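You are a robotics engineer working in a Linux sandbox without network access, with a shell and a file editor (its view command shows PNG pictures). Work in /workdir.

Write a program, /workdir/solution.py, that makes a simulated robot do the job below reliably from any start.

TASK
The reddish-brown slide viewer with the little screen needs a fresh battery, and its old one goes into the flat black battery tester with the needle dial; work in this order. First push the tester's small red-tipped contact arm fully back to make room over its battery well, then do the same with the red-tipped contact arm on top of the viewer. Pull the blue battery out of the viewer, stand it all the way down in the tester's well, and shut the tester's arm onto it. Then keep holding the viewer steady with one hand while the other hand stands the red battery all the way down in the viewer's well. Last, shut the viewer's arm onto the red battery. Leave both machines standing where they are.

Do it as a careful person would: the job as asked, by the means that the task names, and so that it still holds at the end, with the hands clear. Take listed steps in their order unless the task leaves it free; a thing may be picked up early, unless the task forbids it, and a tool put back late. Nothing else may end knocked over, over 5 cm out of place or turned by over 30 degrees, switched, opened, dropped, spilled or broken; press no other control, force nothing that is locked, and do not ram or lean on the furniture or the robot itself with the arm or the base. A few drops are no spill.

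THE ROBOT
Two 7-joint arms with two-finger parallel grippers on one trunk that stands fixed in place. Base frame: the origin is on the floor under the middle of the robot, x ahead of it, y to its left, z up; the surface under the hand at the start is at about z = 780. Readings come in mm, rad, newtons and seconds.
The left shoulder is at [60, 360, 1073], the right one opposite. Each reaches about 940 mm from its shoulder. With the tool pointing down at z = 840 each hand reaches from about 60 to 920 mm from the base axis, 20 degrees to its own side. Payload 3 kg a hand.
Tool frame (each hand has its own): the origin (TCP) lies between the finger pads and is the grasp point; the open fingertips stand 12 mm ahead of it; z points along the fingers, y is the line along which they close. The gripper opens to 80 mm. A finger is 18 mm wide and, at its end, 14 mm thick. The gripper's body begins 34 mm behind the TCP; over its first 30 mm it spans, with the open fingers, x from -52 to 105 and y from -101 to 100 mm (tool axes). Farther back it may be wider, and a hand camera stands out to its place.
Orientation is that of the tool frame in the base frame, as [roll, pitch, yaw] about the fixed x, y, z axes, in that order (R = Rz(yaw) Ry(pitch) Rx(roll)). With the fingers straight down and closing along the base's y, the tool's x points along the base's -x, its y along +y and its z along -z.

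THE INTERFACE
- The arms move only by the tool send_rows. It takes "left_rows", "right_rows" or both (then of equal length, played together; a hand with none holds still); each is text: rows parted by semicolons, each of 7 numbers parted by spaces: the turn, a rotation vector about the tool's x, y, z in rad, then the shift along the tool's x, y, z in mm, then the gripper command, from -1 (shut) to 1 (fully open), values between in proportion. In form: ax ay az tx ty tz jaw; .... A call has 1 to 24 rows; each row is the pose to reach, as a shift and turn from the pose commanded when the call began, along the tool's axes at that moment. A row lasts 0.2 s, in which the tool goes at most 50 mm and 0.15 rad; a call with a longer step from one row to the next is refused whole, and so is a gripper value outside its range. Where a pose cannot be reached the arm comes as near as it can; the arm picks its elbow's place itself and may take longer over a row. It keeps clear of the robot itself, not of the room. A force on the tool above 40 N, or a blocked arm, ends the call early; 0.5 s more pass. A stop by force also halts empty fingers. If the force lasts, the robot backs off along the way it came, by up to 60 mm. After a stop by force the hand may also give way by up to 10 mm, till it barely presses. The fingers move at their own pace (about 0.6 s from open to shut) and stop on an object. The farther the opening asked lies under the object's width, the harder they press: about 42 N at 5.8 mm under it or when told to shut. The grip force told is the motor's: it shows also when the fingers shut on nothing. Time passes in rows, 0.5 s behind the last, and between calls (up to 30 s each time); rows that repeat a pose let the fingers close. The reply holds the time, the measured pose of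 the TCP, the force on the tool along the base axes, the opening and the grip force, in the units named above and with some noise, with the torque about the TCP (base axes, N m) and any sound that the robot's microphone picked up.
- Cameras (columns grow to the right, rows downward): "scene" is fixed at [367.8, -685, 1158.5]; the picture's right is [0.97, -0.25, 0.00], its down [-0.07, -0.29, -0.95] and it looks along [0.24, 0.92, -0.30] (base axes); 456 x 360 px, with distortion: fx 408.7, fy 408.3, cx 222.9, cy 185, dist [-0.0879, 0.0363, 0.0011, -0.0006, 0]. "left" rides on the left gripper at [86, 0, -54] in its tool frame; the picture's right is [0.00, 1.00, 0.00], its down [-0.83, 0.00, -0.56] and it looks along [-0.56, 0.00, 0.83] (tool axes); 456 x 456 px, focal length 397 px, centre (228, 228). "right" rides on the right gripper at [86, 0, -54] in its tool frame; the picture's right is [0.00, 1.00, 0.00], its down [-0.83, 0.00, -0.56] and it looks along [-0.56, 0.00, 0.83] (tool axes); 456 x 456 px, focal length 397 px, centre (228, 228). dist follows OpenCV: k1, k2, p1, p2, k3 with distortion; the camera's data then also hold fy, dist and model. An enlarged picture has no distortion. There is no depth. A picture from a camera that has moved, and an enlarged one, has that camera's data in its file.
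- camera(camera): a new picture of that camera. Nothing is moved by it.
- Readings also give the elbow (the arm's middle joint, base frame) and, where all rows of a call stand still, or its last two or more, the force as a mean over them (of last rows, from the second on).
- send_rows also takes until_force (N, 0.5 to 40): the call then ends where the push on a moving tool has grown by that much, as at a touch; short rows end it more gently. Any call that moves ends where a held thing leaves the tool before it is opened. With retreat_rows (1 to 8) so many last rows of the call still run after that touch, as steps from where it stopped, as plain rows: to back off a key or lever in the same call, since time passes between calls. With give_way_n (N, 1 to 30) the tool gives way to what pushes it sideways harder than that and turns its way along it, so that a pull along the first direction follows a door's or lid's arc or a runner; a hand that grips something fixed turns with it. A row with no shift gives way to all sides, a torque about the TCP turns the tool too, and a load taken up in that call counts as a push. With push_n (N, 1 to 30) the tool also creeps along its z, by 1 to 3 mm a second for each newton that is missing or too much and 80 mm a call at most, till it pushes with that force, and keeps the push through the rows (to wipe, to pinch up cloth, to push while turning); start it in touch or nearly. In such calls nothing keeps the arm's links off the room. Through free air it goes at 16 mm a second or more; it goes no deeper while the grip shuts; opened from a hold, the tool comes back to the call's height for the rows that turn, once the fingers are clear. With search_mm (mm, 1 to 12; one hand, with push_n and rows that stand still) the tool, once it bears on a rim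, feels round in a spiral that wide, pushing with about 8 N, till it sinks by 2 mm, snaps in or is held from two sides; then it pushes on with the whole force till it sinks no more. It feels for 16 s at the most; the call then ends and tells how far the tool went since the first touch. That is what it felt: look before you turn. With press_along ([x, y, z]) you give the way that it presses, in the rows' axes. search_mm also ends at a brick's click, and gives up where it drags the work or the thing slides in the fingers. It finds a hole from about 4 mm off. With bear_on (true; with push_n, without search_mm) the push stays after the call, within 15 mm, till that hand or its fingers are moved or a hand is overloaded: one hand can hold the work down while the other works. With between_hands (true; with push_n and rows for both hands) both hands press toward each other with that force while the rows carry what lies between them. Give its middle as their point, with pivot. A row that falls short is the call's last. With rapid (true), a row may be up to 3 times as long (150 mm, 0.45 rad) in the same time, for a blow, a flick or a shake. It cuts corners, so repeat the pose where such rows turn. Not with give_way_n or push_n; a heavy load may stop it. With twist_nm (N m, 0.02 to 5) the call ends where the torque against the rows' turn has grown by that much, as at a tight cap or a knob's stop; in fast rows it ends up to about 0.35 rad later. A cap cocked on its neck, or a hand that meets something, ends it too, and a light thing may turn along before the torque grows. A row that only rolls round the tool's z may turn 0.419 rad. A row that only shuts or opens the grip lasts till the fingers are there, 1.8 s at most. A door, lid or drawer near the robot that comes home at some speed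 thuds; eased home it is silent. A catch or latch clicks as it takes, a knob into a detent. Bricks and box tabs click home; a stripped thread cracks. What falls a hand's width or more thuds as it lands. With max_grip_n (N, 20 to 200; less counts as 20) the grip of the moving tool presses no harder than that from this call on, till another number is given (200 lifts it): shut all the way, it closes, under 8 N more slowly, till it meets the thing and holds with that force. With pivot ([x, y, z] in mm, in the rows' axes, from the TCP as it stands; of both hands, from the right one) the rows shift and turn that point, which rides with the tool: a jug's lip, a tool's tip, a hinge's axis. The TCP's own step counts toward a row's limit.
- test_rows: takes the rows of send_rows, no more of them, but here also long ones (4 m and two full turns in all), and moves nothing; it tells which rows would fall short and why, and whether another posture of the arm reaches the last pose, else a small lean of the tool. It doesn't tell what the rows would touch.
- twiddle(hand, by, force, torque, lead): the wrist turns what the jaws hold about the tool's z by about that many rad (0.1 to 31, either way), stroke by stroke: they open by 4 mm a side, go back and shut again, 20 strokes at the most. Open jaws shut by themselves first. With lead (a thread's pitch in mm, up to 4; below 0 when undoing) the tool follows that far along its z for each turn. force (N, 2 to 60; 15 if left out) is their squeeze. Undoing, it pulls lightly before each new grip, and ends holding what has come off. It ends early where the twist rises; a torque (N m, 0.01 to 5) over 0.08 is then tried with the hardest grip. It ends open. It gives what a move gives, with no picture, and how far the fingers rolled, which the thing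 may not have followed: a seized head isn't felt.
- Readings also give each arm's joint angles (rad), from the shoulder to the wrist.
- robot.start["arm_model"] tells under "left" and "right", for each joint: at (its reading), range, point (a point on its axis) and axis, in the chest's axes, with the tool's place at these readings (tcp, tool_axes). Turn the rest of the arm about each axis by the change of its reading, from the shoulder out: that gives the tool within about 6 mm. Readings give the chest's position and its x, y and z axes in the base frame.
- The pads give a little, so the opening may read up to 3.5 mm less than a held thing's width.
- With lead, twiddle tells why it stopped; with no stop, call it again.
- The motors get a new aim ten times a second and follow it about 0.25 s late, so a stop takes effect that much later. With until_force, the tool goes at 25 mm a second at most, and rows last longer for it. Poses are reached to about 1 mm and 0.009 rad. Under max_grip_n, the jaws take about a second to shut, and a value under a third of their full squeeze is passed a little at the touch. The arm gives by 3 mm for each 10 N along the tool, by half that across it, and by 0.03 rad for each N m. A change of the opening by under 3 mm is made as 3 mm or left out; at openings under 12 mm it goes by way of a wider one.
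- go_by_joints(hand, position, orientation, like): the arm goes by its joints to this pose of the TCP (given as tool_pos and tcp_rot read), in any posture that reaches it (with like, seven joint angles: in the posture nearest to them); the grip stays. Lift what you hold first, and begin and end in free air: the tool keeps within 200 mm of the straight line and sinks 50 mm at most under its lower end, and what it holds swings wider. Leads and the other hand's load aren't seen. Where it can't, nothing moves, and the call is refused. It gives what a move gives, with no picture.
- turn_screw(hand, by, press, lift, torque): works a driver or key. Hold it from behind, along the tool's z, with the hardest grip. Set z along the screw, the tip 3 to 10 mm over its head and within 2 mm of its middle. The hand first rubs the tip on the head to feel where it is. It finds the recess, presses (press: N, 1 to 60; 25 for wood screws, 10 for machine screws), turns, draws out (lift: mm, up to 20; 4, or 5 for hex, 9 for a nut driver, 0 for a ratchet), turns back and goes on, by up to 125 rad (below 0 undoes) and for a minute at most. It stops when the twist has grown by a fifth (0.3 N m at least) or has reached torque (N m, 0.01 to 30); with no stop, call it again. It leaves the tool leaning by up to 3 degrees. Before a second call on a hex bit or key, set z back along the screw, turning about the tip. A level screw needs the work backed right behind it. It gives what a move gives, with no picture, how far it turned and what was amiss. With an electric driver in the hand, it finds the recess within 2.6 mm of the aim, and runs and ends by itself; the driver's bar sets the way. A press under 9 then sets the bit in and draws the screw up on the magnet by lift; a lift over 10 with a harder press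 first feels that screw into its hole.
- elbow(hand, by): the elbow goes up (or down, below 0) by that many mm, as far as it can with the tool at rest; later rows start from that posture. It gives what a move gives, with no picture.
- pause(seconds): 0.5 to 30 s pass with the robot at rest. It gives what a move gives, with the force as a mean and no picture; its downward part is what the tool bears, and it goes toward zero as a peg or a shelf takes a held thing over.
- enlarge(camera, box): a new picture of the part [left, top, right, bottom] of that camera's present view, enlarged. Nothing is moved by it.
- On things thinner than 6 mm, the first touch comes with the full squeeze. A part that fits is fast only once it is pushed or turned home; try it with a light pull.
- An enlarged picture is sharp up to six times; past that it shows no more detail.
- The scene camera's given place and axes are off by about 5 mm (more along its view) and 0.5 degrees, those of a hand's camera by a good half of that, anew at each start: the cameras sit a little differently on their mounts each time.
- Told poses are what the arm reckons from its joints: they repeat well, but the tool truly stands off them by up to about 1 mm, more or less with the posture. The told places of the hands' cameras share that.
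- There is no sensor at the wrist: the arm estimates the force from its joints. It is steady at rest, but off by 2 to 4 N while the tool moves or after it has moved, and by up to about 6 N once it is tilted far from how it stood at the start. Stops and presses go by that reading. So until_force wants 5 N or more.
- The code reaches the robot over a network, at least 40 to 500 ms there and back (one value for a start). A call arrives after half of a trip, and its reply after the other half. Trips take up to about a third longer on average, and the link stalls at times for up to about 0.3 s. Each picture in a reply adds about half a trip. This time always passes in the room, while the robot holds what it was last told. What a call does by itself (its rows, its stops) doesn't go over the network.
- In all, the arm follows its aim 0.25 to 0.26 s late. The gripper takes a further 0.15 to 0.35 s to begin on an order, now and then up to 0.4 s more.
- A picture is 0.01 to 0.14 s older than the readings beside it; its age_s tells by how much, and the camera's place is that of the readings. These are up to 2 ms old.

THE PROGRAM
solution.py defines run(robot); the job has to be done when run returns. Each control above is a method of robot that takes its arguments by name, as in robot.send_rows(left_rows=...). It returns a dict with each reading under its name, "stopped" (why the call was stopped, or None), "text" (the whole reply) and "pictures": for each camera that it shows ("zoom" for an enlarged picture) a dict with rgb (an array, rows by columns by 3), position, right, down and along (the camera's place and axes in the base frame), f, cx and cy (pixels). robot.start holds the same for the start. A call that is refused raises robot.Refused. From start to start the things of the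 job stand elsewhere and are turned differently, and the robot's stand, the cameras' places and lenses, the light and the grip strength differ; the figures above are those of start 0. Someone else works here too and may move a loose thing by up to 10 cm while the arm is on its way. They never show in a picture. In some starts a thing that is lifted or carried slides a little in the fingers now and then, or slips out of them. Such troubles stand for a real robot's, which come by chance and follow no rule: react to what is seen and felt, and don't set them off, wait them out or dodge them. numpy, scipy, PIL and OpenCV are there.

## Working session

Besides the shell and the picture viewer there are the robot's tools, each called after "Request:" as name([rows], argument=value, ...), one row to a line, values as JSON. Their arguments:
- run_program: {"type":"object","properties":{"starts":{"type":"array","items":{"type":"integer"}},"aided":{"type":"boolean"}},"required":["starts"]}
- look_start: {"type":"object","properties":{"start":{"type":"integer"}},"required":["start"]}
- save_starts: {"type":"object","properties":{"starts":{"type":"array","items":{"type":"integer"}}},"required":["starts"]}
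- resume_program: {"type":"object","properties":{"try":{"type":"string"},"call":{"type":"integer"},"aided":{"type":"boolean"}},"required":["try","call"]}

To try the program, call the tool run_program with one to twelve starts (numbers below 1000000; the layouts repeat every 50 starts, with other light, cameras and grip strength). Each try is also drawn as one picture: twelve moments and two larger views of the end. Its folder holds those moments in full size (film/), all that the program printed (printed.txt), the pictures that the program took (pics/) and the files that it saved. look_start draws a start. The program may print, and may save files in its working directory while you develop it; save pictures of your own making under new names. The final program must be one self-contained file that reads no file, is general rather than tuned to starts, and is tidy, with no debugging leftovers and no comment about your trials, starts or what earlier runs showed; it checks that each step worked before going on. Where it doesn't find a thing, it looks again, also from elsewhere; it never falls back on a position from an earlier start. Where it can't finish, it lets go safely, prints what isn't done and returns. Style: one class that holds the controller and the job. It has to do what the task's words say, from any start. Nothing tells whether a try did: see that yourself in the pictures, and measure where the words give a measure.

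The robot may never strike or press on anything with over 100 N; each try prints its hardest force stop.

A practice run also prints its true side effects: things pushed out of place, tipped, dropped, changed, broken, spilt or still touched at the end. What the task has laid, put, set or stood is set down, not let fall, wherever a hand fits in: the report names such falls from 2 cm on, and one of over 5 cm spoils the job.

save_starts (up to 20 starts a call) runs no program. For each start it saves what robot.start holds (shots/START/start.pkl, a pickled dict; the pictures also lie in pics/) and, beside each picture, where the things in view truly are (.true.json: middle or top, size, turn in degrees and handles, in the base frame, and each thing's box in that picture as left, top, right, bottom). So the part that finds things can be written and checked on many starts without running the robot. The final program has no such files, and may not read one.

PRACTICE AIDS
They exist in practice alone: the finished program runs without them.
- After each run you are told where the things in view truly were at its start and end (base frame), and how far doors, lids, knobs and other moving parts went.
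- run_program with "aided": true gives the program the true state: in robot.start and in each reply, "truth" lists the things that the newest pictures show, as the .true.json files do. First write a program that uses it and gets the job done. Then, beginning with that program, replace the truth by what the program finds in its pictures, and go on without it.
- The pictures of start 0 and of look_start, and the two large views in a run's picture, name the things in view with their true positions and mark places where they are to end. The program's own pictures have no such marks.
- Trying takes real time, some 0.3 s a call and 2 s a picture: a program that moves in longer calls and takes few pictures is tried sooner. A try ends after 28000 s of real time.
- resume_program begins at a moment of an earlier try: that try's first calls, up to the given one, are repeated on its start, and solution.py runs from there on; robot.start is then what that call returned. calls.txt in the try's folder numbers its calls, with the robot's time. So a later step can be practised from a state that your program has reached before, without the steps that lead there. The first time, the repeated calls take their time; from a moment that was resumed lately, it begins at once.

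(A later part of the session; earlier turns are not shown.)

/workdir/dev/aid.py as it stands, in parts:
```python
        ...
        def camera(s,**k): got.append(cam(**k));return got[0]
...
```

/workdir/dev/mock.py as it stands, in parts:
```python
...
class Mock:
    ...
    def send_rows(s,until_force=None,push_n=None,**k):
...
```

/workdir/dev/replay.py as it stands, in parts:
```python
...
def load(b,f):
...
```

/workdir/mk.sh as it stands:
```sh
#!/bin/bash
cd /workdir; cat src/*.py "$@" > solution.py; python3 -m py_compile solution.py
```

```bash
cd /workdir && cat > dev/holdtrace.py <<'E'
import sys,glob,pickle,numpy as np
from scipy.spatial.transform import Rotation as R
np.set_printoptions(precision=1,suppress=True,sign=' ')
for run in sys.argv[1:]:
    print(run);h=None
    for f in sorted(glob.glob(f'/workdir/runs/{run}/*.pkl')):
        d=pickle.load(open(f,'rb'));s=d['state']
        if d['tag']=='hold': h=d['hand'];p0=None;print()
        if not h or d['tag'] in('looks','pick'): continue
        p=np.array(s[h+'_tool_pos']);z=R.from_euler('xyz',s[h+'_tcp_rot']).as_matrix()[:,2]
        if d['tag']!='hold' and p[2]>880: continue
        W=[(t['name'][0],t['top'][:2],t['yaw']) for t in d['truth'] if t['name'].endswith(' well') and np.hypot(*(p[:2]-t['top'][:2]))<140]
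        print(f.split('/')[-1][:-4].ljust(20),'%4.0f'%s['time_s'],h,p,'z',np.round(z*10),'F',np.array(s[h+'_wrist_force']),W)
E
python3 dev/holdtrace.py 014_start68 014_start112 014_start70
```

```text
014_start68

14_left_hold           64 left [ 607.1  147.8  884.9] z [-2. -6. -8.] F [ 2.9 -2.1 -1.6] [('t', [585.0, 90.0], -90.0)]
15_right_swing         75 left [ 609.2  149.9  834.8] z [-2. -6. -8.] F [-1.4  1.4 16.6] [('t', [586.0, 90.0], -90.0)]
16_right_check_arm     83 left [ 609.6  150.   834.8] z [-2. -6. -8.] F [-4.5  5.3 24. ] [('t', [587.0, 90.0], -89.0)]

17_left_hold           95 left [ 547.8 -360.5  919.9] z [ 4. -3. -9.] F [ 2.6  0.6 -3.2] [('v', [600.0, -372.0], -31.0)]
18_right_swing        105 left [ 547.5 -361.8  870. ] z [ 4. -3. -9.] F [-1.5  4.  18.2] [('v', [601.0, -373.0], -31.0)]
19_right_check_arm    112 left [ 547.5 -362.   870.1] z [ 4. -3. -9.] F [-1.4  3.4 17.7] [('v', [601.0, -373.0], -31.0)]

20_left_hold          124 left [ 540.3 -315.8  919.4] z [-3. -7. -7.] F [ 2.6 -2.2 -1.3] [('v', [600.0, -373.0], -32.0)]
21_right_pull         135 left [ 541.9 -316.4  869.3] z [-3. -7. -7.] F [ 1.2 -1.8 18.8] [('v', [600.0, -373.0], -32.0)]

41_left_hold          265 left [ 597.8  185.1  884.2] z [ 1. -7. -7.] F [ 1.8  0.  -1.6] [('t', [587.0, 89.0], -89.0)]
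42_right_swing        277 left [ 599.4  187.2  834.7] z [ 1. -7. -7.] F [  1.6   1.1  12.2] [('t', [588.0, 88.0], -89.0)]
43_right_check_arm    286 left [ 599.5  188.4  834.5] z [ 1. -7. -7.] F [  1.2   4.7  17.2] [('t', [589.0, 86.0], -90.0)]

48_left_hold          320 left [ 543.9 -320.5  919.7] z [ 2. -6. -8.] F [ 1.7  0.2 -1.8] [('v', [600.0, -373.0], -32.0)]
49_right_lower        328 left [ 544.6 -320.7  870.1] z [ 2. -6. -8.] F [-2.5  3.1 20.6] [('v', [602.0, -375.0], -32.0)]
50_right_lower        332 left [ 544.6 -320.7  870.2] z [ 2. -6. -8.] F [ 3.8 -4.2 14. ] [('v', [604.0, -377.0], -32.0)]
51_right_lower        337 left [ 544.6 -320.7  870.1] z [ 2. -6. -8.] F [-1.4  2.2 19.8] [('v', [607.0, -380.0], -32.0)]
52_right_lower        341 left [ 544.6 -320.6  870.2] z [ 2. -6. -8.] F [ 0.6 -0.7 16.9] [('v', [609.0, -382.0], -32.0)]
53_right_lower        346 left [ 545.1 -320.8  870.2] z [ 2. -6. -8.] F [ 1.9 -1.8 16.4] [('v', [610.0, -384.0], -32.0)]
54_right_lower        350 left [ 544.9 -320.8  870.2] z [ 2. -6. -8.] F [-1.8  2.9 22.3] [('v', [611.0, -385.0], -32.0)]
55_right_lower        355 left [ 544.9 -320.7  870.2] z [ 2. -6. -8.] F [ 0.5 -1.  16.2] [('v', [612.0, -386.0], -32.0)]

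57_left_hold          372 left [ 541.  -325.5  920. ] z [ 2. -6. -7.] F [ 4.5  0.1 -3.6] [('v', [612.0, -386.0], -32.0)]
58_right_lower        379 left [ 541.3 -326.2  870.1] z [ 2. -7. -7.] F [-1.7  5.6 19.8] [('v', [613.0, -387.0], -32.0)]
59_right_lower        384 left [ 541.4 -326.1  870.1] z [ 2. -7. -7.] F [-1.6  5.8 20.1] [('v', [613.0, -388.0], -32.0)]
60_right_lower        389 left [ 541.5 -326.   870.1] z [ 2. -7. -7.] F [  1.6   1.1  16.1] [('v', [614.0, -390.0], -32.0)]
61_right_lower        393 left [ 541.8 -325.9  870.2] z [ 2. -7. -7.] F [  0.8   1.6  16.3] [('v', [615.0, -392.0], -32.0)]
62_right_insert       402 left [ 541.9 -325.7  870.2] z [ 2. -7. -7.] F [  0.    4.3  17.9] [('v', [617.0, -395.0], -32.0)]
63_right_swing        406 left [ 541.9 -325.7  870.2] z [ 2. -7. -7.] F [-1.2  5.3 19. ] [('v', [617.0, -396.0], -32.0)]
64_right_check_arm    414 left [ 541.9 -325.7  870.1] z [ 2. -7. -7.] F [  1.3   2.8  17.1] [('v', [618.0, -398.0], -32.0)]
014_start112

13_left_hold           54 left [ 609.9  296.9  885.3] z [-2. -6. -8.] F [ 1.6  1.3 -2.3] [('t', [585.0, 240.0], -90.0)]
14_right_swing         62 left [ 610.6  297.8  835. ] z [-2. -6. -8.] F [-2.8  2.8 20.9] [('t', [585.0, 240.0], -90.0)]
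15_right_check_arm     69 left [ 611.3  298.4  835.2] z [-2. -6. -8.] F [  0.9   2.6  17. ] [('t', [586.0, 240.0], -90.0)]

16_left_hold           82 left [ 620.3 -243.2  919.4] z [ 6.  1. -8.] F [ 0.5  0.  -0.6] [('v', [678.0, -161.0], 35.0)]
17_right_swing         91 left [ 620.6 -244.3  870. ] z [ 6.  1. -8.] F [-1.   4.9 18.4] [('v', [679.0, -162.0], 35.0)]
18_right_check_arm     98 left [ 620.8 -244.9  870.3] z [ 6.  1. -8.] F [-1.5  2.2 18. ] [('v', [679.0, -163.0], 35.0)]

19_left_hold          106 left [ 600.1 -203.6  919.7] z [ 5. -1. -9.] F [ 1.   0.6 -1.1] [('v', [679.0, -162.0], 35.0)]
20_right_pull         116 left [ 600.6 -204.3  870.1] z [ 5. -1. -9.] F [-1.2  4.  17.5] [('v', [679.0, -163.0], 35.0)]

24_left_hold          160 left [ 599.8  334.   883.8] z [-7. -6. -4.] F [ 1.6  1.3 -3. ] [('t', [586.0, 240.0], -90.0)]
25_right_swing        172 left [ 597.4  334.3  833.3] z [-7. -6. -4.] F [  1.3   1.5  18.8] [('t', [586.0, 240.0], -90.0)]
26_right_check_arm    179 left [ 597.6  334.1  833.3] z [-7. -6. -4.] F [  1.3   1.4  17.6] [('t', [586.0, 240.0], -90.0)]
27_right_check_arm    188 left [ 595.9  334.4  875.9] z [-7. -6. -4.] F [ 1.1  1.4 -3.6] [('t', [586.0, 240.0], -90.0)]

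31_left_hold          212 left [ 604.5 -198.7  920.6] z [ 5. -2. -9.] F [ 1.1 -0.2 -0.8] [('v', [679.0, -163.0], 35.0)]
32_right_lower        218 left [ 604.9 -199.6  870.1] z [ 5. -2. -8.] F [-2.6  6.3 21.4] [('v', [680.0, -164.0], 35.0)]
33_right_lower        222 left [ 604.9 -200.   870.1] z [ 5. -2. -8.] F [  2.3   1.8  16.1] [('v', [681.0, -165.0], 36.0)]
34_right_lower        226 left [ 604.9 -199.7  870.1] z [ 5. -2. -8.] F [-3.5  5.8 21.8] [('v', [682.0, -167.0], 36.0)]
35_right_lower        228 left [ 604.9 -199.8  870.1] z [ 5. -2. -8.] F [-0.8  2.9 21.3] [('v', [682.0, -167.0], 36.0)]
36_right_lower        232 left [ 604.9 -199.9  870.1] z [ 5. -2. -8.] F [ 4.  -2.2 14.1] [('v', [683.0, -168.0], 36.0)]
37_right_insert       239 left [ 604.8 -200.   870.1] z [ 5. -2. -8.] F [  0.4   3.2  16.8] [('v', [684.0, -169.0], 37.0)]

38_left_hold          248 left [ 620.1 -235.9  918.4] z [ 4.  2. -9.] F [ 1.   0.5 -1.7] [('v', [684.0, -169.0], 36.0)]
39_right_swing        261 left [ 620.1 -237.4  869.9] z [ 4.  2. -9.] F [-2.2  3.5 17. ] [('v', [684.0, -170.0], 37.0)]
40_right_check_arm    269 left [ 620.1 -237.4  869.9] z [ 4.  2. -9.] F [-2.1  4.1 17.1] [('v', [684.0, -170.0], 37.0)]
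014_start70

14_left_hold           59 left [ 608.2  197.   885. ] z [-2. -6. -8.] F [ 2.3  1.7  0.2] [('t', [585.0, 140.0], -90.0)]
15_right_swing         69 left [ 608.6  197.7  834.8] z [-2. -6. -8.] F [-0.2  2.6 16.5] [('t', [585.0, 140.0], -90.0)]
16_right_check_arm     76 left [ 608.7  197.7  835. ] z [-2. -6. -8.] F [-1.6  2.9 19.7] [('t', [585.0, 140.0], -90.0)]

17_left_hold           85 left [ 769.    28.3  918.9] z [-0. -5. -8.] F [ 0.8  0.9  0.1] [('v', [785.0, -36.0], -94.0)]
18_right_swing         94 left [ 769.3   27.8  869.7] z [-0. -5. -8.] F [-4.3  2.3 17.2] [('v', [785.0, -37.0], -94.0)]
19_right_check_arm    101 left [ 769.8   28.1  869.7] z [-0. -5. -8.] F [-5.9  2.9 19. ] [('v', [786.0, -36.0], -94.0)]

20_left_hold          106 left [ 742.    67.2  918.5] z [ 3. -8. -5.] F [ 3.   3.  -0.8] [('v', [786.0, -36.0], -94.0)]
21_right_pull         121 left [ 743.    67.4  869. ] z [ 3. -8. -5.] F [  1.8   3.2  19.1] [('v', [786.0, -36.0], -94.0)]

25_left_hold          158 left [ 604.7  236.1  884.8] z [-3. -6. -7.] F [ 1.8  1.  -0.6] [('t', [585.0, 140.0], -90.0)]
26_right_swing        169 left [ 607.4  237.7  835. ] z [-3. -6. -7.] F [  2.2   2.5  14.2] [('t', [586.0, 140.0], -90.0)]
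27_right_check_arm    177 left [ 608.7  239.1  834.7] z [-3. -6. -7.] F [  3.9   6.5  18.2] [('t', [586.0, 141.0], -91.0)]

32_left_hold          214 left [ 742.4   61.4  919.6] z [ 6. -3. -7.] F [ 1.1  1.3  0.9] [('v', [786.0, -36.0], -94.0)]
33_right_lower        220 left [ 743.2   61.9  869.8] z [ 6. -3. -7.] F [-0.9  4.7 16.8] [('v', [787.0, -37.0], -94.0)]
34_right_lower        224 left [ 743.2   61.9  869.8] z [ 6. -3. -7.] F [-1.7  5.2 17.4] [('v', [787.0, -37.0], -94.0)]
35_right_lower        230 left [ 743.2   61.9  869.8] z [ 6. -3. -7.] F [-2.1  5.4 17.7] [('v', [788.0, -38.0], -94.0)]
36_right_lower        233 left [ 743.1   61.9  869.8] z [ 6. -3. -7.] F [-1.5  5.  17.1] [('v', [788.0, -38.0], -94.0)]
37_right_insert       241 left [ 743.1   62.   869.8] z [ 6. -3. -7.] F [-0.7  4.6 16.9] [('v', [789.0, -39.0], -95.0)]
38_right_swing        252 left [ 743.    62.1  869.8] z [ 6. -3. -7.] F [-1.3  5.  17.4] [('v', [790.0, -40.0], -95.0)]
39_right_check_arm    259 left [ 743.1   62.2  869.7] z [ 6. -3. -7.] F [-0.9  5.3 17.2] [('v', [791.0, -41.0], -95.0)]
```

```bash
cd /workdir && sed -n 146,153p runs/014_start68/calls.txt && cat > solution.py <<'E'
import numpy as np
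from scipy.spatial.transform import Rotation as R
def run(robot):
    s=robot.start;T=R.from_euler('xyz',s['left_tcp_rot']).as_matrix()
    def mv(dzs,**k):
        r=robot.send_rows(left_rows=';'.join('0 0 0 %.3f %.3f %.3f -1'%tuple(T[2]*d) for d in dzs),**k);print('mv',dzs[-1],k,r['stopped'],r['left_tool_pos'],r['left_wrist_force']);return r
    def watch():
        for i in range(3):
            c=robot.camera(camera='right');t=c['truth'];t=t['things'] if isinstance(t,dict) else t
            print('   ',[(x['top'],x['yaw']) for x in t if x['name'].endswith(' well') and x['name'].startswith('v')])
            if i==2: break
            for k in range(3):
                r=robot.send_rows(right_rows='0 0 0 0 0 0 -1;0 0 0 0 0 %d -1;0 0 0 0 0 0 -1'%(-3));print('     ',r['time_s'],r['left_tool_pos'],r['left_wrist_force'])
            r=robot.pause(seconds=8);print('      p',r['time_s'],r['left_tool_pos'],r['left_wrist_force'])
    print(s['left_tool_pos'],s['left_wrist_force'])
    mv([-2,-4,-6,-6]);watch()
    mv([-2,-3,-3]);watch()
    mv([5,10,15,20]);mv([-2.5*k for k in range(1,8)],until_force=7)
    mv([0]*4,push_n=18,bear_on=True,press_along=(-T[2]).tolist());watch()
E
```

```text
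146 317.2 s go_by_joints
147 320.4 s go_by_joints
148 320.7 s camera
149 322.1 s send_rows
150 324.6 s send_rows
151 326.4 s send_rows
152 327.5 s go_by_joints
153 327.9 s camera
```

Request:
resume_program(try="014_start68", call=150, aided=true)

```text
start 68: the program ran to its end; ended at 418 s after 38 calls; force stops 0; side effects: battery red is still touched; viewer is still touched; picture: runs/015_start68/film.png
truly, at the start (base frame, mm): tester contact arm middle [577.0, 90.0, 846.0], turned to -0.0 degrees (shut 0.0, open 100.0); viewer contact arm middle [596.0, -379.0, 877.0], turned to 1.8 degrees (shut 0.0, open 100.0); battery middle [600.0, -372.0, 850.0], turned 149.0 degrees; tester well top [585.0, 90.0, 795.0], turned -90.0 degrees; slide viewer middle [556.0, -366.0, 827.0], turned -31.0 degrees; battery middle [479.0, -193.0, 805.0], turned -30.0 degrees; viewer battery well top [600.0, -372.0, 825.0], turned -31.0 degrees; viewer switch middle [562.0, -430.0, 816.0], turned to 0.0 degrees (shut 0.0, open 60.0); test key middle [560.0, 152.0, 824.0], slid to -0.0 (shut 0.0, open 4.0); battery tester middle [580.0, 130.0, 812.0], turned -90.0 degrees; battery middle [800.0, -480.0, 805.0], turned -157.0 degrees; rechargeable battery middle [800.0, -435.0, 805.0], turned -180.0 degrees; rechargeable battery middle [800.0, -390.0, 805.0], turned -71.0 degrees; coin saucer middle [770.0, -610.0, 789.0], turned 90.0 degrees
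truly, at the end (base frame, mm): tester contact arm middle [581.0, 85.0, 847.0], turned to 1.5 degrees (shut 0.0, open 100.0); viewer contact arm middle [624.0, -361.0, 903.0], turned to 100.0 degrees (shut 0.0, open 100.0); battery middle [590.0, 85.0, 820.0], turned 67.0 degrees; tester well top [589.0, 85.0, 795.0], turned -90.0 degrees; slide viewer middle [567.0, -378.0, 827.0], turned -30.0 degrees; battery middle [600.0, -372.0, 934.0], turned -157.0 degrees; viewer battery well top [611.0, -384.0, 825.0], turned -30.0 degrees; viewer switch middle [574.0, -442.0, 816.0], turned to 0.0 degrees (shut 0.0, open 60.0); rubber stamp middle [875.0, -170.0, 819.0], turned -90.0 degrees
truly, parts that move: tester contact arm turns from 0 (shut) to 100 (open) degrees: -0 at the start, -0 to 100 on the way, 1.5 at the end; viewer contact arm turns from 0 (shut) to 100 (open) degrees: 1.8 at the start, 1.5 to 100 on the way, 100 at the end; viewer switch turns from 0 (shut) to 60 (open) degrees: 0 at the start, 0 to 0 on the way, 0 at the end; test key slides from 0 (shut) to 4 (open) mm: -0 at the start, -0 to -0 on the way, -0 at the end
[544.5, -320.0, 870.2] [3.7, -2.4, -1.9]
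mv -6 {} None [544.5, -320.5, 870.1] [1.8, -0.6, 6.3]
    [([601.0, -373.0, 825.0], -32.0)]
      328.4 [544.5, -320.5, 870.1] [2.1, -1.0, 6.3]
      329.9 [544.5, -320.5, 870.1] [3.4, -2.6, 5.8]
      331.4 [544.4, -320.5, 870.1] [3.3, -2.6, 6.2]
      p 340.3 [544.6, -320.7, 870.1] [3.4, -2.5, 5.9]
    [([601.0, -374.0, 825.0], -32.0)]
      342.3 [544.5, -320.8, 870.1] [3.9, -3.2, 5.3]
      343.7 [544.5, -320.8, 870.1] [3.9, -3.5, 5.3]
      345.2 [544.5, -320.7, 870.1] [3.4, -2.6, 6.0]
      p 354.0 [544.5, -320.7, 870.1] [3.2, -2.4, 6.1]
    [([602.0, -374.0, 825.0], -32.0)]
mv -3 {} None [544.5, -320.7, 870.1] [2.0, -2.7, 10.0]
    [([602.0, -374.0, 825.0], -32.0)]
      358.1 [544.6, -320.7, 870.1] [2.3, -3.1, 10.2]
      359.6 [544.6, -320.7, 870.1] [2.5, -3.4, 10.1]
      361.0 [544.7, -320.6, 870.1] [1.7, -2.2, 10.2]
      p 369.9 [544.8, -320.6, 870.1] [4.4, -4.9, 7.5]
    [([603.0, -375.0, 825.0], -32.0)]
      371.9 [544.9, -320.6, 870.1] [-0.4, 1.8, 13.5]
      373.4 [544.9, -320.7, 870.1] [2.4, -2.1, 9.7]
      374.9 [544.9, -320.8, 870.1] [2.7, -2.5, 10.4]
      p 383.7 [544.9, -321.0, 870.1] [3.5, -3.3, 9.2]
    [([605.0, -377.0, 825.0], -32.0)]
mv 20 {} None [544.2, -320.0, 881.3] [2.6, -2.7, -3.9]
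mv -17.5 {'until_force': 7} stopped in row 7 (left hand): the force on the tool changed by as much as was asked; the commanded pose now lies on the row's line, as far along as the tool got [544.6, -319.8, 870.2] [4.6, -0.3, -0.2]
mv 0 {'push_n': 18, 'bear_on': True, 'press_along': [0.6209859870365597, -0.001248355862170647, 0.7838206717814165]} None [544.5, -320.5, 870.3] [2.4, 0.4, 15.2]
    [([605.0, -378.0, 825.0], -32.0)]
      391.9 [544.4, -320.8, 870.3] [2.5, -0.3, 16.8]
      393.4 [544.4, -320.9, 870.3] [0.2, 2.6, 18.2]
      394.9 [544.3, -321.0, 870.3] [0.4, 1.9, 17.7]
      p 403.7 [544.7, -321.6, 870.2] [3.7, -2.4, 15.3]
    [([610.0, -384.0, 825.0], -32.0)]
      405.7 [544.7, -321.7, 870.2] [2.4, -0.4, 16.6]
      407.2 [544.7, -321.7, 870.2] [4.5, -3.9, 15.0]
      408.7 [544.7, -321.7, 870.2] [4.0, -1.8, 16.0]
      p 417.6 [544.7, -321.9, 870.2] [-0.8, 3.7, 21.3]
    [([611.0, -384.0, 825.0], -30.0)]
```

```bash
cd /workdir && cat > dev/creep.py <<'E'
import sys,glob,pickle,numpy as np
from scipy.spatial.transform import Rotation as R
np.set_printoptions(precision=1,suppress=True,sign=' ')
out=[]
for run in sorted(sum([glob.glob(f'/workdir/runs/{a}*') for a in sys.argv[1:]],[])):
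    segs=[];h=None
    for f in sorted(glob.glob(run+'/*.pkl')):
        d=pickle.load(open(f,'rb'));s=d['state']
        if d['tag']=='hold': h=d['hand'];segs.append([])
        if not h: continue
        p=np.array(s[h+'_tool_pos']);T=R.from_euler('xyz',s[h+'_tcp_rot']).as_matrix();F=np.array(s[h+'_wrist_force'])
        W=[(t['name'][0],np.array(t['top'][:2]),np.radians(t['yaw'])) for t in d['truth'] if t['name'].endswith(' well') and np.hypot(*(p[:2]-t['top'][:2]))<135]
        if W and (F[2]>8 or d['tag']=='hold'): segs[-1].append((s['time_s'],p,T,F,W[0],d['tag']))
    for g in segs:
        if len(g)<2 or g[0][5]!='hold': continue
        t,p,T,F,(n,o,yaw),_=g[1];A=R.from_euler('z',yaw).as_matrix()
        edge=12*T[:,2]-9*T[:,0]*np.sign(T[2,0])
        spot=((p+edge-np.r_[o,0])@A)[:2];z=T[:,2]@A;c=np.r_[g[-1][4][1]-g[0][4][1],0]@A
        out.append((n,np.hypot(*c[:2])/(g[-1][0]-g[0][0]-3),run.split('/')[-1],spot,'dir',np.round(z[:2]/np.hypot(*z[:2]),1),'lean %.2f'%np.arccos(-z[2]),'cam','up' if T[2,0]>0 else 'dn','creep',c[:2],'in %.0f'%(g[-1][0]-g[0][0]-3),g[1][5],'F',np.mean([x[3] for x in g[1:]],0)@A,'sd %.1f'%np.std([x[3][2] for x in g[1:]])))
for o in sorted(out,key=lambda o:o[:2]): print(o[0],'%.2f'%o[1],*o[2:])
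E
python3 dev/creep.py 013 014
```

```text
t 0.00 013_start0 [-82.3  24.9] dir [ 0.8 -0.5] lean 0.70 cam dn creep [ 0.  0.] in 18 check_arm F [-1.5 -5.8 19.1] sd 0.0
t 0.00 013_start1 [-74.2  24.3] dir [ 1. -0.] lean 0.71 cam dn creep [ 0.  0.] in 14 swing F [-0.9 -2.6 18.4] sd 0.7
t 0.00 013_start2 [-94.8  10.1] dir [ 0.8 -0.5] lean 0.77 cam dn creep [ 0.  0.] in 17 swing F [-1.9 -3.  17.7] sd 0.3
t 0.00 014_start112 [-89.8   6.3] dir [ 0.7 -0.8] lean 1.11 cam up creep [ 0.  0.] in 16 swing F [-1.4  1.3 18.2] sd 0.6
t 0.00 014_start55 [-95.3  23.8] dir [ 1.   0.1] lean 0.75 cam dn creep [ 0.  0.] in 19 swing F [-2.3 -3.7 18.5] sd 0.3
t 0.00 014_start69 [-60.8  23.7] dir [ 0.9 -0.4] lean 0.75 cam dn creep [ 0.  0.] in 12 swing F [-0.8 -1.8 17.9] sd 0.9
t 0.00 014_start70 [-57.6  23.5] dir [ 0.9 -0.4] lean 0.65 cam dn creep [ 0.  0.] in 14 swing F [-2.8 -0.9 18.1] sd 1.6
t 0.00 014_start72 [-57.2  25.1] dir [ 0.9 -0.4] lean 0.65 cam dn creep [ 0.  0.] in 12 swing F [-1.6  0.7 16.9] sd 0.2
t 0.00 014_start74 [-82.   24.6] dir [ 0.9 -0.4] lean 0.76 cam dn creep [ 0.  0.] in 16 swing F [-4.8 -1.  17.3] sd 0.4
t 0.00 014_start77 [-75.9  25.2] dir [ 0.9 -0.3] lean 0.65 cam dn creep [ 0.  0.] in 12 swing F [-1.1  0.1 16.3] sd 0.1
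t 0.00 014_start78 [-81.2  22.6] dir [ 1.  -0.1] lean 0.66 cam dn creep [ 0.  0.] in 14 swing F [  0.3   0.   17. ] sd 0.9
t 0.00 014_start87 [-97.2  25.7] dir [ 1.  -0.3] lean 0.70 cam dn creep [ 0.  0.] in 17 swing F [-0.2 -2.3 17. ] sd 0.3
t 0.05 014_start85 [-95.   18.4] dir [ 1.   0.2] lean 0.71 cam dn creep [ 1. -0.] in 19 swing F [-2.1 -2.8 16.5] sd 0.5
t 0.05 013_start2 [-36.9  17.7] dir [ 0.9 -0.3] lean 0.76 cam dn creep [ 0.  1.] in 18 swing F [-0.1 -1.4 17.8] sd 0.6
t 0.06 014_start87 [-39.7  19.8] dir [ 0.9 -0.3] lean 0.76 cam dn creep [ 0.  1.] in 16 swing F [-2.1 -5.4 17.4] sd 1.2
t 0.06 013_start1 [-38.2  19. ] dir [ 0.9 -0.3] lean 0.76 cam dn creep [ 0.  1.] in 16 swing F [-1.4 -0.2 17.3] sd 0.0
t 0.06 014_start69 [-38.2  20. ] dir [ 0.9 -0.3] lean 0.76 cam dn creep [ 0.  1.] in 16 swing F [-1.  -0.9 17.9] sd 0.0
t 0.07 014_start55 [-49.2  21.9] dir [ 0.9 -0.4] lean 0.78 cam dn creep [ 0.  1.] in 15 swing F [-4.6 -3.  20. ] sd 4.2
t 0.07 013_start10 [-94.8  12.5] dir [ 0.9 -0.4] lean 1.12 cam up creep [-0.  1.] in 15 swing F [  2.7   0.3  17.2] sd 0.7
t 0.07 014_start72 [-93.2  16.7] dir [ 1.  -0.2] lean 0.80 cam dn creep [ 0.  1.] in 15 swing F [  0.4   2.8  16.3] sd 1.6
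t 0.07 014_start89 [-95.7  24.6] dir [ 1.  -0.2] lean 0.66 cam dn creep [ 0.  1.] in 14 swing F [-2.5 -3.1 17.3] sd 0.2
t 0.07 013_start10 [-57.7  23. ] dir [ 0.9 -0.4] lean 0.65 cam dn creep [-1.  0.] in 14 swing F [ 1.9 -3.3 16.7] sd 0.7
t 0.08 014_start112 [-57.7  25.5] dir [ 0.9 -0.4] lean 0.65 cam dn creep [ 0.  1.] in 13 swing F [-2.7 -0.9 18.9] sd 1.9
t 0.08 014_start85 [-37.   18.4] dir [ 0.9 -0.3] lean 0.77 cam dn creep [-1.  1.] in 17 swing F [-1.7 -2.8 19.6] sd 2.1
t 0.09 014_start77 [-58.8  24.3] dir [ 0.9 -0.4] lean 0.65 cam dn creep [ 0.  1.] in 12 swing F [-4.  -0.5 18.1] sd 1.5
t 0.09 014_start70 [-96.1  20.6] dir [ 0.9 -0.5] lean 0.76 cam dn creep [-1.  1.] in 16 swing F [-4.5  3.1 16.2] sd 2.0
t 0.12 014_start68 [-59.8  23.2] dir [ 0.9 -0.4] lean 0.65 cam dn creep [ 0.  2.] in 16 swing F [-3.4 -2.9 20.3] sd 3.7
t 0.14 014_start89 [-39.7  19.2] dir [ 0.9 -0.3] lean 0.76 cam dn creep [ 1.  2.] in 16 swing F [-2.4 -3.9 15.7] sd 0.7
t 0.14 014_start74 [-94.   24.3] dir [ 0.8 -0.7] lean 0.51 cam dn creep [-2.  0.] in 14 swing F [-3.9 -0.9 17.4] sd 0.8
t 0.17 014_start78 [-40.2  19.1] dir [ 0.9 -0.3] lean 0.76 cam dn creep [ 2.  2.] in 17 swing F [-2.8  0.6 20.8] sd 3.4
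t 0.20 014_start68 [-96.8  13.4] dir [ 1.   0.1] lean 0.79 cam dn creep [ 3.   1.9] in 18 swing F [-2.9  1.5 14.7] sd 2.5
v 0.00 013_start0 [-88.7  14.2] dir [ 0.8 -0.7] lean 0.58 cam dn creep [ 0.  0.] in 12 pull F [-1.  -7.  17.5] sd 0.0
v 0.00 013_start0 [-95.8  -8. ] dir [ 1.  -0.3] lean 0.99 cam dn creep [ 0.  0.] in 39 lower F [-0.8 -2.1 17.5] sd 2.1
v 0.00 013_start1 [-81.7 -37.2] dir [ 0.8  0.6] lean 0.98 cam dn creep [ 0.  0.] in 6 pull F [  0.1   0.5  16.9] sd 0.0
v 0.00 013_start1 [-80.2 -46.6] dir [ 0.8  0.6] lean 1.00 cam dn creep [ 0.  0.] in 26 lower F [  1.2   1.   17.3] sd 0.4
v 0.00 013_start10 [-95.1  12.8] dir [ 0.9 -0.5] lean 1.07 cam dn creep [ 0.  0.] in 6 pull F [-3.7 -3.6 16.4] sd 0.0
v 0.00 014_start55 [-71.1  15.1] dir [ 0.7 -0.7] lean 0.67 cam dn creep [ 0.  0.] in 12 pull F [  6.9   2.1  18.8] sd 0.0
v 0.00 014_start55 [-92.2  15.2] dir [ 0.8 -0.5] lean 0.64 cam dn creep [ 0.  0.] in 43 lower F [-0.6  1.4 16.8] sd 1.3
v 0.00 014_start68 [-78.6  14.4] dir [ 0.2 -1. ] lean 0.84 cam dn creep [ 0.  0.] in 8 pull F [ 2.  -0.9 18.8] sd 0.0
v 0.00 014_start69 [-95.2 -46.8] dir [ 0.9  0.5] lean 0.87 cam dn creep [ 0.  0.] in 10 pull F [  1.2   1.2  17.5] sd 0.0
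v 0.00 014_start69 [-94.1 -47. ] dir [ 0.9  0.4] lean 0.85 cam dn creep [ 0.  0.] in 4 pull F [  1.5   1.   17.7] sd 0.0
v 0.00 014_start69 [-72.2 -47.2] dir [ 0.7  0.7] lean 0.94 cam dn creep [ 0.  0.] in 13 lower F [  1.9   0.1  17.8] sd 0.5
v 0.00 014_start69 [-94.4 -27.2] dir [ 0.9  0.4] lean 1.09 cam dn creep [ 0.  0.] in 15 swing F [  0.1   1.5  18.1] sd 0.2
v 0.00 014_start70 [-95.3 -47.9] dir [ 0.9  0.4] lean 1.01 cam dn creep [ 0.  0.] in 12 pull F [-3.3  1.6 19.1] sd 0.0
v 0.00 014_start72 [-37.3 -22.3] dir [ 1.  -0.1] lean 0.80 cam dn creep [ 0.  0.] in 9 swing F [  0.2   0.8  17.7] sd 0.3
v 0.00 014_start72 [-62.5  11.8] dir [-0.1 -1. ] lean 1.28 cam up creep [ 0.  0.] in 9 pull F [  0.5   1.   19.4] sd 0.0
v 0.00 014_start72 [-74.6  11.2] dir [-0.2 -1. ] lean 1.31 cam up creep [ 0.  0.] in 21 lower F [  0.5   1.6  18.9] sd 0.2
v 0.00 014_start72 [-62.   11.3] dir [ 1.   0.1] lean 0.82 cam dn creep [ 0.  0.] in 13 swing F [  0.9   1.7  17.5] sd 0.3
v 0.00 014_start74 [ 10.8 -48.7] dir [-0.6  0.8] lean 1.35 cam up creep [ 0.  0.] in 7 pull F [-0.4 -1.7 18.3] sd 0.0
v 0.00 014_start74 [  8.4 -48.3] dir [-0.5  0.9] lean 1.28 cam up creep [ 0.  0.] in 30 lower F [-0.5 -1.6 18. ] sd 0.8
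v 0.00 014_start77 [-70.4 -50.9] dir [ 0.3  1. ] lean 1.01 cam dn creep [ 0.  0.] in 5 pull F [-1.2  0.3 18.6] sd 0.0
v 0.00 014_start77 [-71.9 -48.7] dir [ 0.3  1. ] lean 0.89 cam dn creep [ 0.  0.] in 5 pull F [-2.4 -0.8 17.8] sd 0.0
v 0.00 014_start78 [ 11.5 -48.6] dir [-0.2  1. ] lean 1.10 cam dn creep [ 0.  0.] in 6 pull F [-1.2  0.3 16.5] sd 0.0
v 0.00 014_start78 [-70.5  14.4] dir [ 0.8 -0.6] lean 0.61 cam dn creep [ 0.  0.] in 14 lower F [  0.6   0.1  15.1] sd 1.1
v 0.00 014_start78 [  6.8 -45.8] dir [-0.8  0.6] lean 0.87 cam dn creep [ 0.  0.] in 16 swing F [-0.9  0.  18.4] sd 0.7
v 0.00 014_start87 [-98.2  10.8] dir [ 0.4 -0.9] lean 0.87 cam dn creep [ 0.  0.] in 13 pull F [-1.8  2.6 18.1] sd 0.0
v 0.00 014_start87 [-94.9  11.7] dir [ 0.7 -0.7] lean 1.07 cam up creep [ 0.  0.] in 27 lower F [ 0.1 -0.3 17.5] sd 1.3
v 0.00 014_start89 [-96.1  14.3] dir [ 0.5 -0.9] lean 1.01 cam dn creep [ 0.  0.] in 16 swing F [-1.2 -0.8 18.5] sd 0.6
v 0.03 013_start10 [-94.9  12.7] dir [ 0.9 -0.4] lean 0.68 cam dn creep [ 0.8 -0.5] in 33 lower F [-4.   2.8 18.9] sd 3.6
v 0.06 014_start112 [-94.4 -14.8] dir [ 1.  -0.2] lean 0.45 cam dn creep [-0.6 -0.8] in 18 swing F [  0.6   4.3  17.1] sd 0.1
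v 0.06 013_start10 [-78.   -7.3] dir [ 1.  -0.1] lean 0.73 cam dn creep [-0.5 -0.8] in 17 swing F [  0.5   2.2  16.9] sd 0.1
v 0.07 013_start1 [-46.6  11.6] dir [ 0.3 -1. ] lean 1.27 cam up creep [ 0.4  0.9] in 14 swing F [ 2.6 -0.  17.1] sd 0.7
v 0.08 014_start70 [-64.7 -20.2] dir [ 1.  0.] lean 0.57 cam dn creep [-0.1  1. ] in 13 swing F [-2.2 -5.3 18.1] sd 0.9
v 0.08 014_start77 [-58.3 -13.1] dir [ 0.9 -0.4] lean 0.79 cam dn creep [-1. -0.] in 13 swing F [  2.2   0.2  17.5] sd 1.2
v 0.08 014_start87 [-44.5  13.4] dir [ 0.8 -0.6] lean 0.78 cam dn creep [-1.  -0.2] in 12 swing F [  2.4   2.6  17.6] sd 0.1
v 0.09 014_start55 [-55.2 -16.4] dir [ 1.   0.1] lean 0.54 cam dn creep [-1.3  0.4] in 16 swing F [  7.5   0.6  17.8] sd 0.6
v 0.09 014_start78 [-53.7  -9.8] dir [ 1.  -0.2] lean 0.47 cam dn creep [-1.3  0.5] in 15 swing F [  2.4   1.9  17.8] sd 0.3
v 0.10 014_start68 [-53.2 -17.7] dir [ 1.  -0.2] lean 0.54 cam dn creep [ 1.4 -0.3] in 14 swing F [-3.1  2.4 17.9] sd 0.2
v 0.10 014_start55 [-85.5  14.3] dir [ 0.8 -0.6] lean 0.58 cam dn creep [-0.9 -0.5] in 10 pull F [  6.4   1.3  17.2] sd 0.0
v 0.11 013_start2 [-45.7 -48.8] dir [ 0.6  0.8] lean 0.70 cam dn creep [ 0.5  1.3] in 13 swing F [ 0.2 -5.1 18.1] sd 0.2
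v 0.11 014_start55 [-92.4 -16.2] dir [ 1.  -0.2] lean 0.51 cam dn creep [-0.9 -0.5] in 9 swing F [  7.5   3.6  18.7] sd 0.0
v 0.12 014_start72 [-49.4 -16. ] dir [ 1.   0.1] lean 0.57 cam dn creep [-0.2 -1. ] in 8 swing F [-0.   6.2 18. ] sd 0.0
v 0.12 014_start89 [-97.3  12. ] dir [ 0.5 -0.9] lean 1.12 cam dn creep [ 0.2  2.2] in 18 swing F [-1.3 -0.3 17.7] sd 0.9
v 0.13 014_start69 [-87.9 -21.5] dir [ 1.  -0.2] lean 0.47 cam dn creep [ 1.1  0.9] in 11 swing F [-1.1 -2.3 17.8] sd 0.1
v 0.14 014_start112 [-89.  12.] dir [ 0.7 -0.7] lean 0.55 cam dn creep [-0.6 -0.8] in 7 pull F [  1.3   4.   17.5] sd 0.0
v 0.14 014_start74 [-44.9  11.4] dir [ 1.  0.] lean 0.50 cam dn creep [-2.2 -0.6] in 16 swing F [  2.4   3.5  18.7] sd 0.6
v 0.17 014_start70 [-94.8 -48.6] dir [ 0.4  0.9] lean 0.79 cam dn creep [ 4.6  5.3] in 42 lower F [-4.9 -1.6 17.2] sd 0.3
v 0.18 014_start112 [-94.9 -34.1] dir [ 0.9 -0.4] lean 0.66 cam dn creep [-0.3 -2.2] in 12 swing F [  1.    3.6  18.2] sd 0.2
v 0.33 014_start112 [-82.8  15. ] dir [ 0.6 -0.8] lean 0.56 cam dn creep [ 0.7 -7.8] in 24 lower F [  1.7   2.4  18.6] sd 3.0
v 0.34 014_start68 [-91.7  12.5] dir [ 0.8 -0.6] lean 0.76 cam dn creep [11.4 -7. ] in 40 lower F [-2.1  3.1 18. ] sd 1.5
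v 0.55 014_start68 [-77.   15.3] dir [ 0.7 -0.7] lean 0.68 cam dn creep [17.1 -4.7] in 32 lower F [  0.1   0.1  18. ] sd 2.7
v 12.77 013_start0 [-53.7 -32.5] dir [ 0.9  0.4] lean 0.51 cam dn creep [ 154.3   61.4] in 13 swing F [-1.5 -5.1 17.5] sd 0.6
```

```bash
cd /workdir && cat > solution.py <<'E'
import numpy as np
from scipy.spatial.transform import Rotation as R
def run(robot):
    S=[robot.start]
    def tool(): return np.array(S[0]['left_tool_pos']),R.from_euler('xyz',S[0]['left_tcp_rot']).as_matrix()
    def rows(pts,jaw,tw=np.zeros(3),**k):
        T=tool()[1];n=len(pts)
        S[0]=r=robot.send_rows(left_rows=';'.join('%.4f %.4f %.4f %.3f %.3f %.3f %.3f'%(*(tw*(i+1)/n),*(np.array(p)@T),jaw) for i,p in enumerate(pts)),**k);return r
    def viewer():
        t=robot.camera(camera='right')['truth'];t=t['things'] if isinstance(t,dict) else t
        x=[x for x in t if x['name'].endswith(' well') and x['name'].startswith('v')][0];return np.array(x['top']),np.radians(x['yaw'])
    def trial(spot,jaw=-1,dlean=0,force=18):
        rows([(0,0,8*k) for k in range(1,5)],jaw)
        if dlean: rows([(0,0,0)]*3,jaw,np.array([0,dlean,0]))
        o,yaw=viewer();A=R.from_euler('z',yaw).as_matrix()
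        for i in range(2):
            p,T=tool();edge=12*T[:,2]-9*T[:,0]*np.sign(T[2,0])
            d=o+A@[*spot,30+12]-edge-p;rows([d*k/4 for k in range(1,5)],jaw)
        rows([(0,0,-2.5*k) for k in range(1,9)],jaw,until_force=7)
        r=rows([(0,0,0)]*4,jaw,push_n=force,bear_on=True,press_along=(-tool()[1][2]).tolist())
        F=[]
        for k in range(6):
            r=robot.pause(seconds=3);F.append(r['left_wrist_force'])
        S[0]=r;o2,y2=viewer()
        print(spot,jaw,'lean %.2f'%np.arccos(-tool()[1][2,2]),force,'z',r['left_tool_pos'][2],'creep',np.round((o2-o)@A,1),round(np.degrees(y2-yaw)),'F',np.round(np.mean(F,0),1),np.round(np.std(F,0),1))
    trial((-77,15));trial((-77,-20));trial((-85,-45));trial((-77,10));trial((-77,15),-0.65);trial((-77,15),-0.95);trial((-77,15),-1,-0.25);trial((-77,15),-1,-0.1);trial((-77,15),-1,0.55)
E
```

```text
(no output)
```

Request:
resume_program(try="014_start68", call=150, aided=true)

```text
start 68: the program crashed; ended at 597 s after 108 calls; force stops 0; side effects: viewer was pushed out of place; battery red is still touched; picture: runs/016_start68/film.png
truly, at the start (base frame, mm): tester contact arm middle [577.0, 90.0, 846.0], turned to -0.0 degrees (shut 0.0, open 100.0); viewer contact arm middle [596.0, -379.0, 877.0], turned to 1.8 degrees (shut 0.0, open 100.0); battery middle [600.0, -372.0, 850.0], turned 149.0 degrees; tester well top [585.0, 90.0, 795.0], turned -90.0 degrees; slide viewer middle [556.0, -366.0, 827.0], turned -31.0 degrees; battery middle [479.0, -193.0, 805.0], turned -30.0 degrees; viewer battery well top [600.0, -372.0, 825.0], turned -31.0 degrees; viewer switch middle [562.0, -430.0, 816.0], turned to 0.0 degrees (shut 0.0, open 60.0); test key middle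 [560.0, 152.0, 824.0], slid to -0.0 (shut 0.0, open 4.0); battery tester middle [580.0, 130.0, 812.0], turned -90.0 degrees; battery middle [800.0, -480.0, 805.0], turned -157.0 degrees; rechargeable battery middle [800.0, -435.0, 805.0], turned -180.0 degrees; rechargeable battery middle [800.0, -390.0, 805.0], turned -71.0 degrees; coin saucer middle [770.0, -610.0, 789.0], turned 90.0 degrees
truly, at the end (base frame, mm): tester contact arm middle [581.0, 85.0, 847.0], turned to 1.5 degrees (shut 0.0, open 100.0); viewer contact arm middle [654.0, -393.0, 903.0], turned to 100.0 degrees (shut 0.0, open 100.0); battery middle [590.0, 85.0, 820.0], turned 67.0 degrees; tester well top [589.0, 85.0, 795.0], turned -90.0 degrees; slide viewer middle [599.0, -418.0, 827.0], turned -23.0 degrees; battery middle [601.0, -377.0, 936.0], turned -157.0 degrees; viewer battery well top [643.0, -418.0, 825.0], turned -23.0 degrees; viewer switch middle [615.0, -480.0, 816.0], turned to 0.0 degrees (shut 0.0, open 60.0); battery middle [800.0, -480.0, 805.0], turned -157.0 degrees; coin saucer middle [770.0, -610.0, 789.0], turned 90.0 degrees; rubber stamp middle [875.0, -170.0, 819.0], turned -90.0 degrees
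truly, parts that move: tester contact arm turns from 0 (shut) to 100 (open) degrees: -0 at the start, -0 to 1.5 on the way, 1.5 at the end; viewer contact arm turns from 0 (shut) to 100 (open) degrees: 1.8 at the start, 1.8 to 100 on the way, 100 at the end; viewer switch turns from 0 (shut) to 60 (open) degrees: 0 at the start, 0 to 0 on the way, 0 at the end; test key slides from 0 (shut) to 4 (open) mm: -0 at the start, -0 to -0 on the way, -0 at the end
(-77, 15) -1 lean 0.68 18 z 870.1 creep [12.1 -4.2  0. ] 1 F [-1.5  0.6 18.7] [2.2 2.8 2.8]
(-77, -20) -1 lean 0.69 18 z 870.1 creep [14.6 -2.9  0. ] 1 F [-1.2  1.9 18.4] [1.1 1.3 1.6]
(-85, -45) -1 lean 0.68 18 z 870.0 creep [ 6.8 -1.8  0. ] 1 F [ 0.5 -1.7 17. ] [0.7 1.3 0.8]
(-77, 10) -1 lean 0.68 18 z 870.0 creep [10.  -3.6  0. ] 0 F [ 1.5 -2.3 16.2] [1.  1.7 0.7]
(-77, 15) -0.65 lean 0.69 18 z 870.1 creep [ 9.  -2.2  0. ] 2 F [-0.6  2.3 17.8] [2.  2.4 1.9]
(-77, 15) -0.95 lean 0.70 18 z 870.2 creep [11.9 -4.6  0. ] 1 F [-3.2  5.8 17.5] [1.9 2.3 1.5]
(-77, 15) -1 lean 0.94 18 z 869.3 creep [0. 0. 0.] 0 F [ 3.5 -2.9 18.3] [0.1 0.1 0. ]
(-77, 15) -1 lean 1.04 18 z 869.0 creep [0. 0. 0.] 0 F [ 2.2 -1.5 17.8] [0.9 0.2 1.5]
Traceback (most recent call last):
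  File "solution.py", line 26, in run
    trial((-77,15));trial((-77,-20));trial((-85,-45));trial((-77,10));trial((-77,15),-0.65);trial((-77,15),-0.95);trial((-77,15),-1,-0.25);trial((-77,15),-1,-0.1);trial((-77,15),-1,0.55)
                                                                                                                                                                   ~~~~~^^^^^^^^^^^^^^^^^^
  File "solution.py", line 14, in trial
    if dlean: rows([(0,0,0)]*3,jaw,np.array([0,dlean,0]))
              ~~~~^^^^^^^^^^^^^^^^^^^^^^^^^^^^^^^^^^^^^^^
  File "solution.py", line 8, in rows
    S[0]=r=robot.send_rows(left_rows=';'.join('%.4f %.4f %.4f %.3f %.3f %.3f %.3f'%(*(tw*(i+1)/n),*(np.array(p)@T),jaw) for i,p in enumerate(pts)),**k);return r
           ~~~~~~~~~~~~~~~^^^^^^^^^^^^^^^^^^^^^^^^^^^^^^^^^^^^^^^^^^^^^^^^^^^^^^^^^^^^^^^^^^^^^^^^^^^^^^^^^^^^^^^^^^^^^^^^^^^^^^^^^^^^^^^^^^^^^^^^^^^^^
Refused: row 1 steps farther than a row can; nothing moved
```

```bash
cd /workdir && ./mk.sh dev/aid.py; show(){ sed -n "$2" runs/014_start$1/log.txt | sed 's/the force on the tool changed by as much as was asked; the commanded pose now/asked/;s/the commanded pose is now the measured one//;s/(the readings are from after the//' | cut -c1-175 | grep -v "SHORT rise\|sight_in_well.*fit(0\|seek_cell.*fit(0"; echo; }; show 55 '/> swing viewer True/,/> lower/p' | head -75; show 70 '/> swing viewer True/,/> lower/p' | head -24
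```

```text
   78  127  36  > swing viewer True
   78  128  36   = pair_up viewer _ -> (way(left c0 lean0.75), way(right c4 lean0.52)) 
   81  133  37   > hold way(right c4 lean0.52)
   92  149  41    STOP hold stopped in row 7 (right hand): asked l short [-0.542 0.224 -5.727] F [-1.4, 1.5, -2.5]
   93  154  42   < hold way(right c4 lean0.52) -> True 
   99  173  45   = sight_machine #17 viewer fit(66 0.94 [634.2 -285.7 779.7 2.653]) ERR 0.2 -1.7 -0.3 yaw 0.0
  103  180  46   STOP swing stopped in row 9 (right hand): the force on the tool passed its limit at 40 N  short [-16.7 -34.6 32.1] F [-0.5, -0.8, -2.2]
  105  186  48   = sight_machine #18 viewer fit(71 0.90 [635.4 -286.6 779.7 2.669]) ERR 0.4 -1.6 -0.3 yaw -0.1
  105  186  48   = sight_arm #18 viewer -> fit(36 0.81 [626.2 -304.7 874.7 0.392] tell 3.5) deg 22.4 TRUE 23.3
  108  190  49   = pair_up viewer _ -> (way(left c1 lean0.62), way(right c4 lean0.84)) 
  108  190  49   > hold way(right c4 lean0.84)
  114  199  53    STOP hold stopped in row 7 (right hand): asked l short [-1.102 0.231 -5.583] F [-1.0, 1.7, -2.7]
  116  202  54   < hold way(right c4 lean0.84) -> True 
  118  207  55   SHORT <genexpr> [0.313 -3.215 -0.049] F [2.2, -1.3, -0.5]
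  120  211  56   = pair_up viewer _ -> (way(left c4 lean0.66), way(right c2 lean0.55)) 
  120  211  56   > hold way(right c2 lean0.55)
  127  221  60    STOP hold stopped in row 7 (right hand): asked l short [-0.154 0.352 -5.580] F [-1.7, 2.5, -0.9]
  128  225  61   < hold way(right c2 lean0.55) -> True 
  134  241  63   = sight_machine #21 viewer fit(48 0.79 [635.1 -286.1 779.9 2.669]) ERR 0.1 -1.1 -0.1 yaw -0.1
  140  256  65   SHORT swing [-1.027 -2.528 -1.259] F [0.5, 3.9, 1.4]
  141  261  66   SHORT swing [1.330 2.793 0.995] F [0.5, -0.7, -2.5]
  141  263  67   = sight_machine #22 viewer fit(58 0.87 [636.0 -287.1 779.9 2.673]) ERR 0.0 -1.1 -0.1 yaw 0.1
  141  263  67   = sight_arm #22 viewer -> fit(35 0.75 [626.8 -305.3 875.0 1.737] tell 4.7) deg 99.5 TRUE 100.0
  141  263  67  > pull viewer tester
  141  263  67   = pair_up viewer _ -> (way(left c11 lean0.60 g[0.600 0.000]), way(right c6 lean0.58)) 
  144  269  68   > hold way(right c6 lean0.58)
  151  279  72    STOP hold stopped in row 7 (right hand): asked l short [-0.144 -0.199 -5.184] F [-0.8, 1.3, -3.0]
  153  283  73   < hold way(right c6 lean0.58) -> True 
  160  302  77   = sight_machine #24 viewer fit(87 0.82 [636.8 -288.4 779.2 2.678]) ERR -0.2 -2.4 -0.8 yaw 0.5
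  168  324  81    STOP rise stopped in row 6 (left hand): the held thing left the tool;  short [-0.340 0.160 28.6] F [-1.5, -0.1, 0.5]
  168  324  81    LOST left
  169  328  82   = grasp left [636.8 -288.4 849.2 0.000 0.000] 955.45 -> None w 0.0
  169  328  82  > find_cell blue
  171  332  84   = sight_in_well #25 blue viewer -> fit(38 0.64 [637.9 -287.2 849.5 0.000 0.000]) ERR 0.9 -0.2 -0.5 tilt 0.0 TRUE 0
  171  332  84  > pull viewer tester
  171  336  84   = pair_up viewer _ -> (way(left c9 lean0.60 g[0.600 0.000]), way(right c6 lean0.67)) 
  171  336  84   > hold way(right c6 lean0.67)
  187  355  90    STOP hold stopped in row 7 (right hand): asked l short [-0.502 -0.336 -5.985] F [-1.7, 1.1, -3.0]
  189  360  91   < hold way(right c6 lean0.67) -> True 
  198  387  95   = sight_machine #27 viewer fit(86 0.79 [636.8 -288.3 779.3 2.679]) ERR -0.2 -2.3 -0.7 yaw 0.5
  206  409  99   = grasp left [636.8 -288.3 849.3 0.000 0.000] 954.72 -> None w 24.9
  206  409  99  > insert left blue tester
  215  428 102   > lower left blue tester

   76  128  38  > swing viewer True
   76  129  38   = pair_up viewer _ -> (way(right c1 lean0.72), way(left c3 lean0.57)) 
   79  134  39   > hold way(left c3 lean0.57)
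   88  148  45    STOP hold stopped in row 7 (left hand): the force on the tool passed its limit at 40 N   short [0.198 -0.054 -5.667] F [0.9, 0.1, 1.1]
   90  152  46   < hold way(left c3 lean0.57) -> True 
   94  163  48   = sight_machine #18 viewer fit(51 0.96 [785.0 -35.8 779.9 -1.650]) ERR -0.0 1.2 -0.1 yaw -0.5
  101  183  52   = sight_machine #19 viewer fit(70 0.87 [785.7 -35.3 779.8 -1.645]) ERR -0.3 0.7 -0.2 yaw -0.3
  101  183  52   = sight_arm #19 viewer -> fit(32 1.00 [806.1 -36.8 874.8 1.742] tell 4.6) deg 99.8 TRUE 100.0
  101  183  52  > pull viewer tester
  101  184  52   = pair_up viewer _ -> (way(right c1 lean0.15 g[0.150 3.142]), way(left c11 lean1.00)) 
  104  189  53   > hold way(left c11 lean1.00)
  110  197  57    STOP hold stopped in row 7 (left hand): asked li short [0.166 0.601 -4.972] F [2.6, 1.1, 0.9]
  111  201  58   < hold way(left c11 lean1.00) -> True 
  121  223  63   = sight_machine #21 viewer fit(57 0.91 [786.5 -36.2 779.8 -1.645]) ERR 0.5 -0.2 -0.2 yaw -0.3
  126  233  66    STOP set_jaw stopped in row 1 (left hand): the force on the tool passed its limit at 40 N   short [-0.359 -0.732 0.014] F [-0.5, -0.6, 1.7]
  128  238  67   = grasp right [786.5 -36.2 849.8 0.000 0.000] 955.25 -> None w 24.7
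  128  238  67  > insert right blue tester
  137  255  71   > lower right blue tester
```

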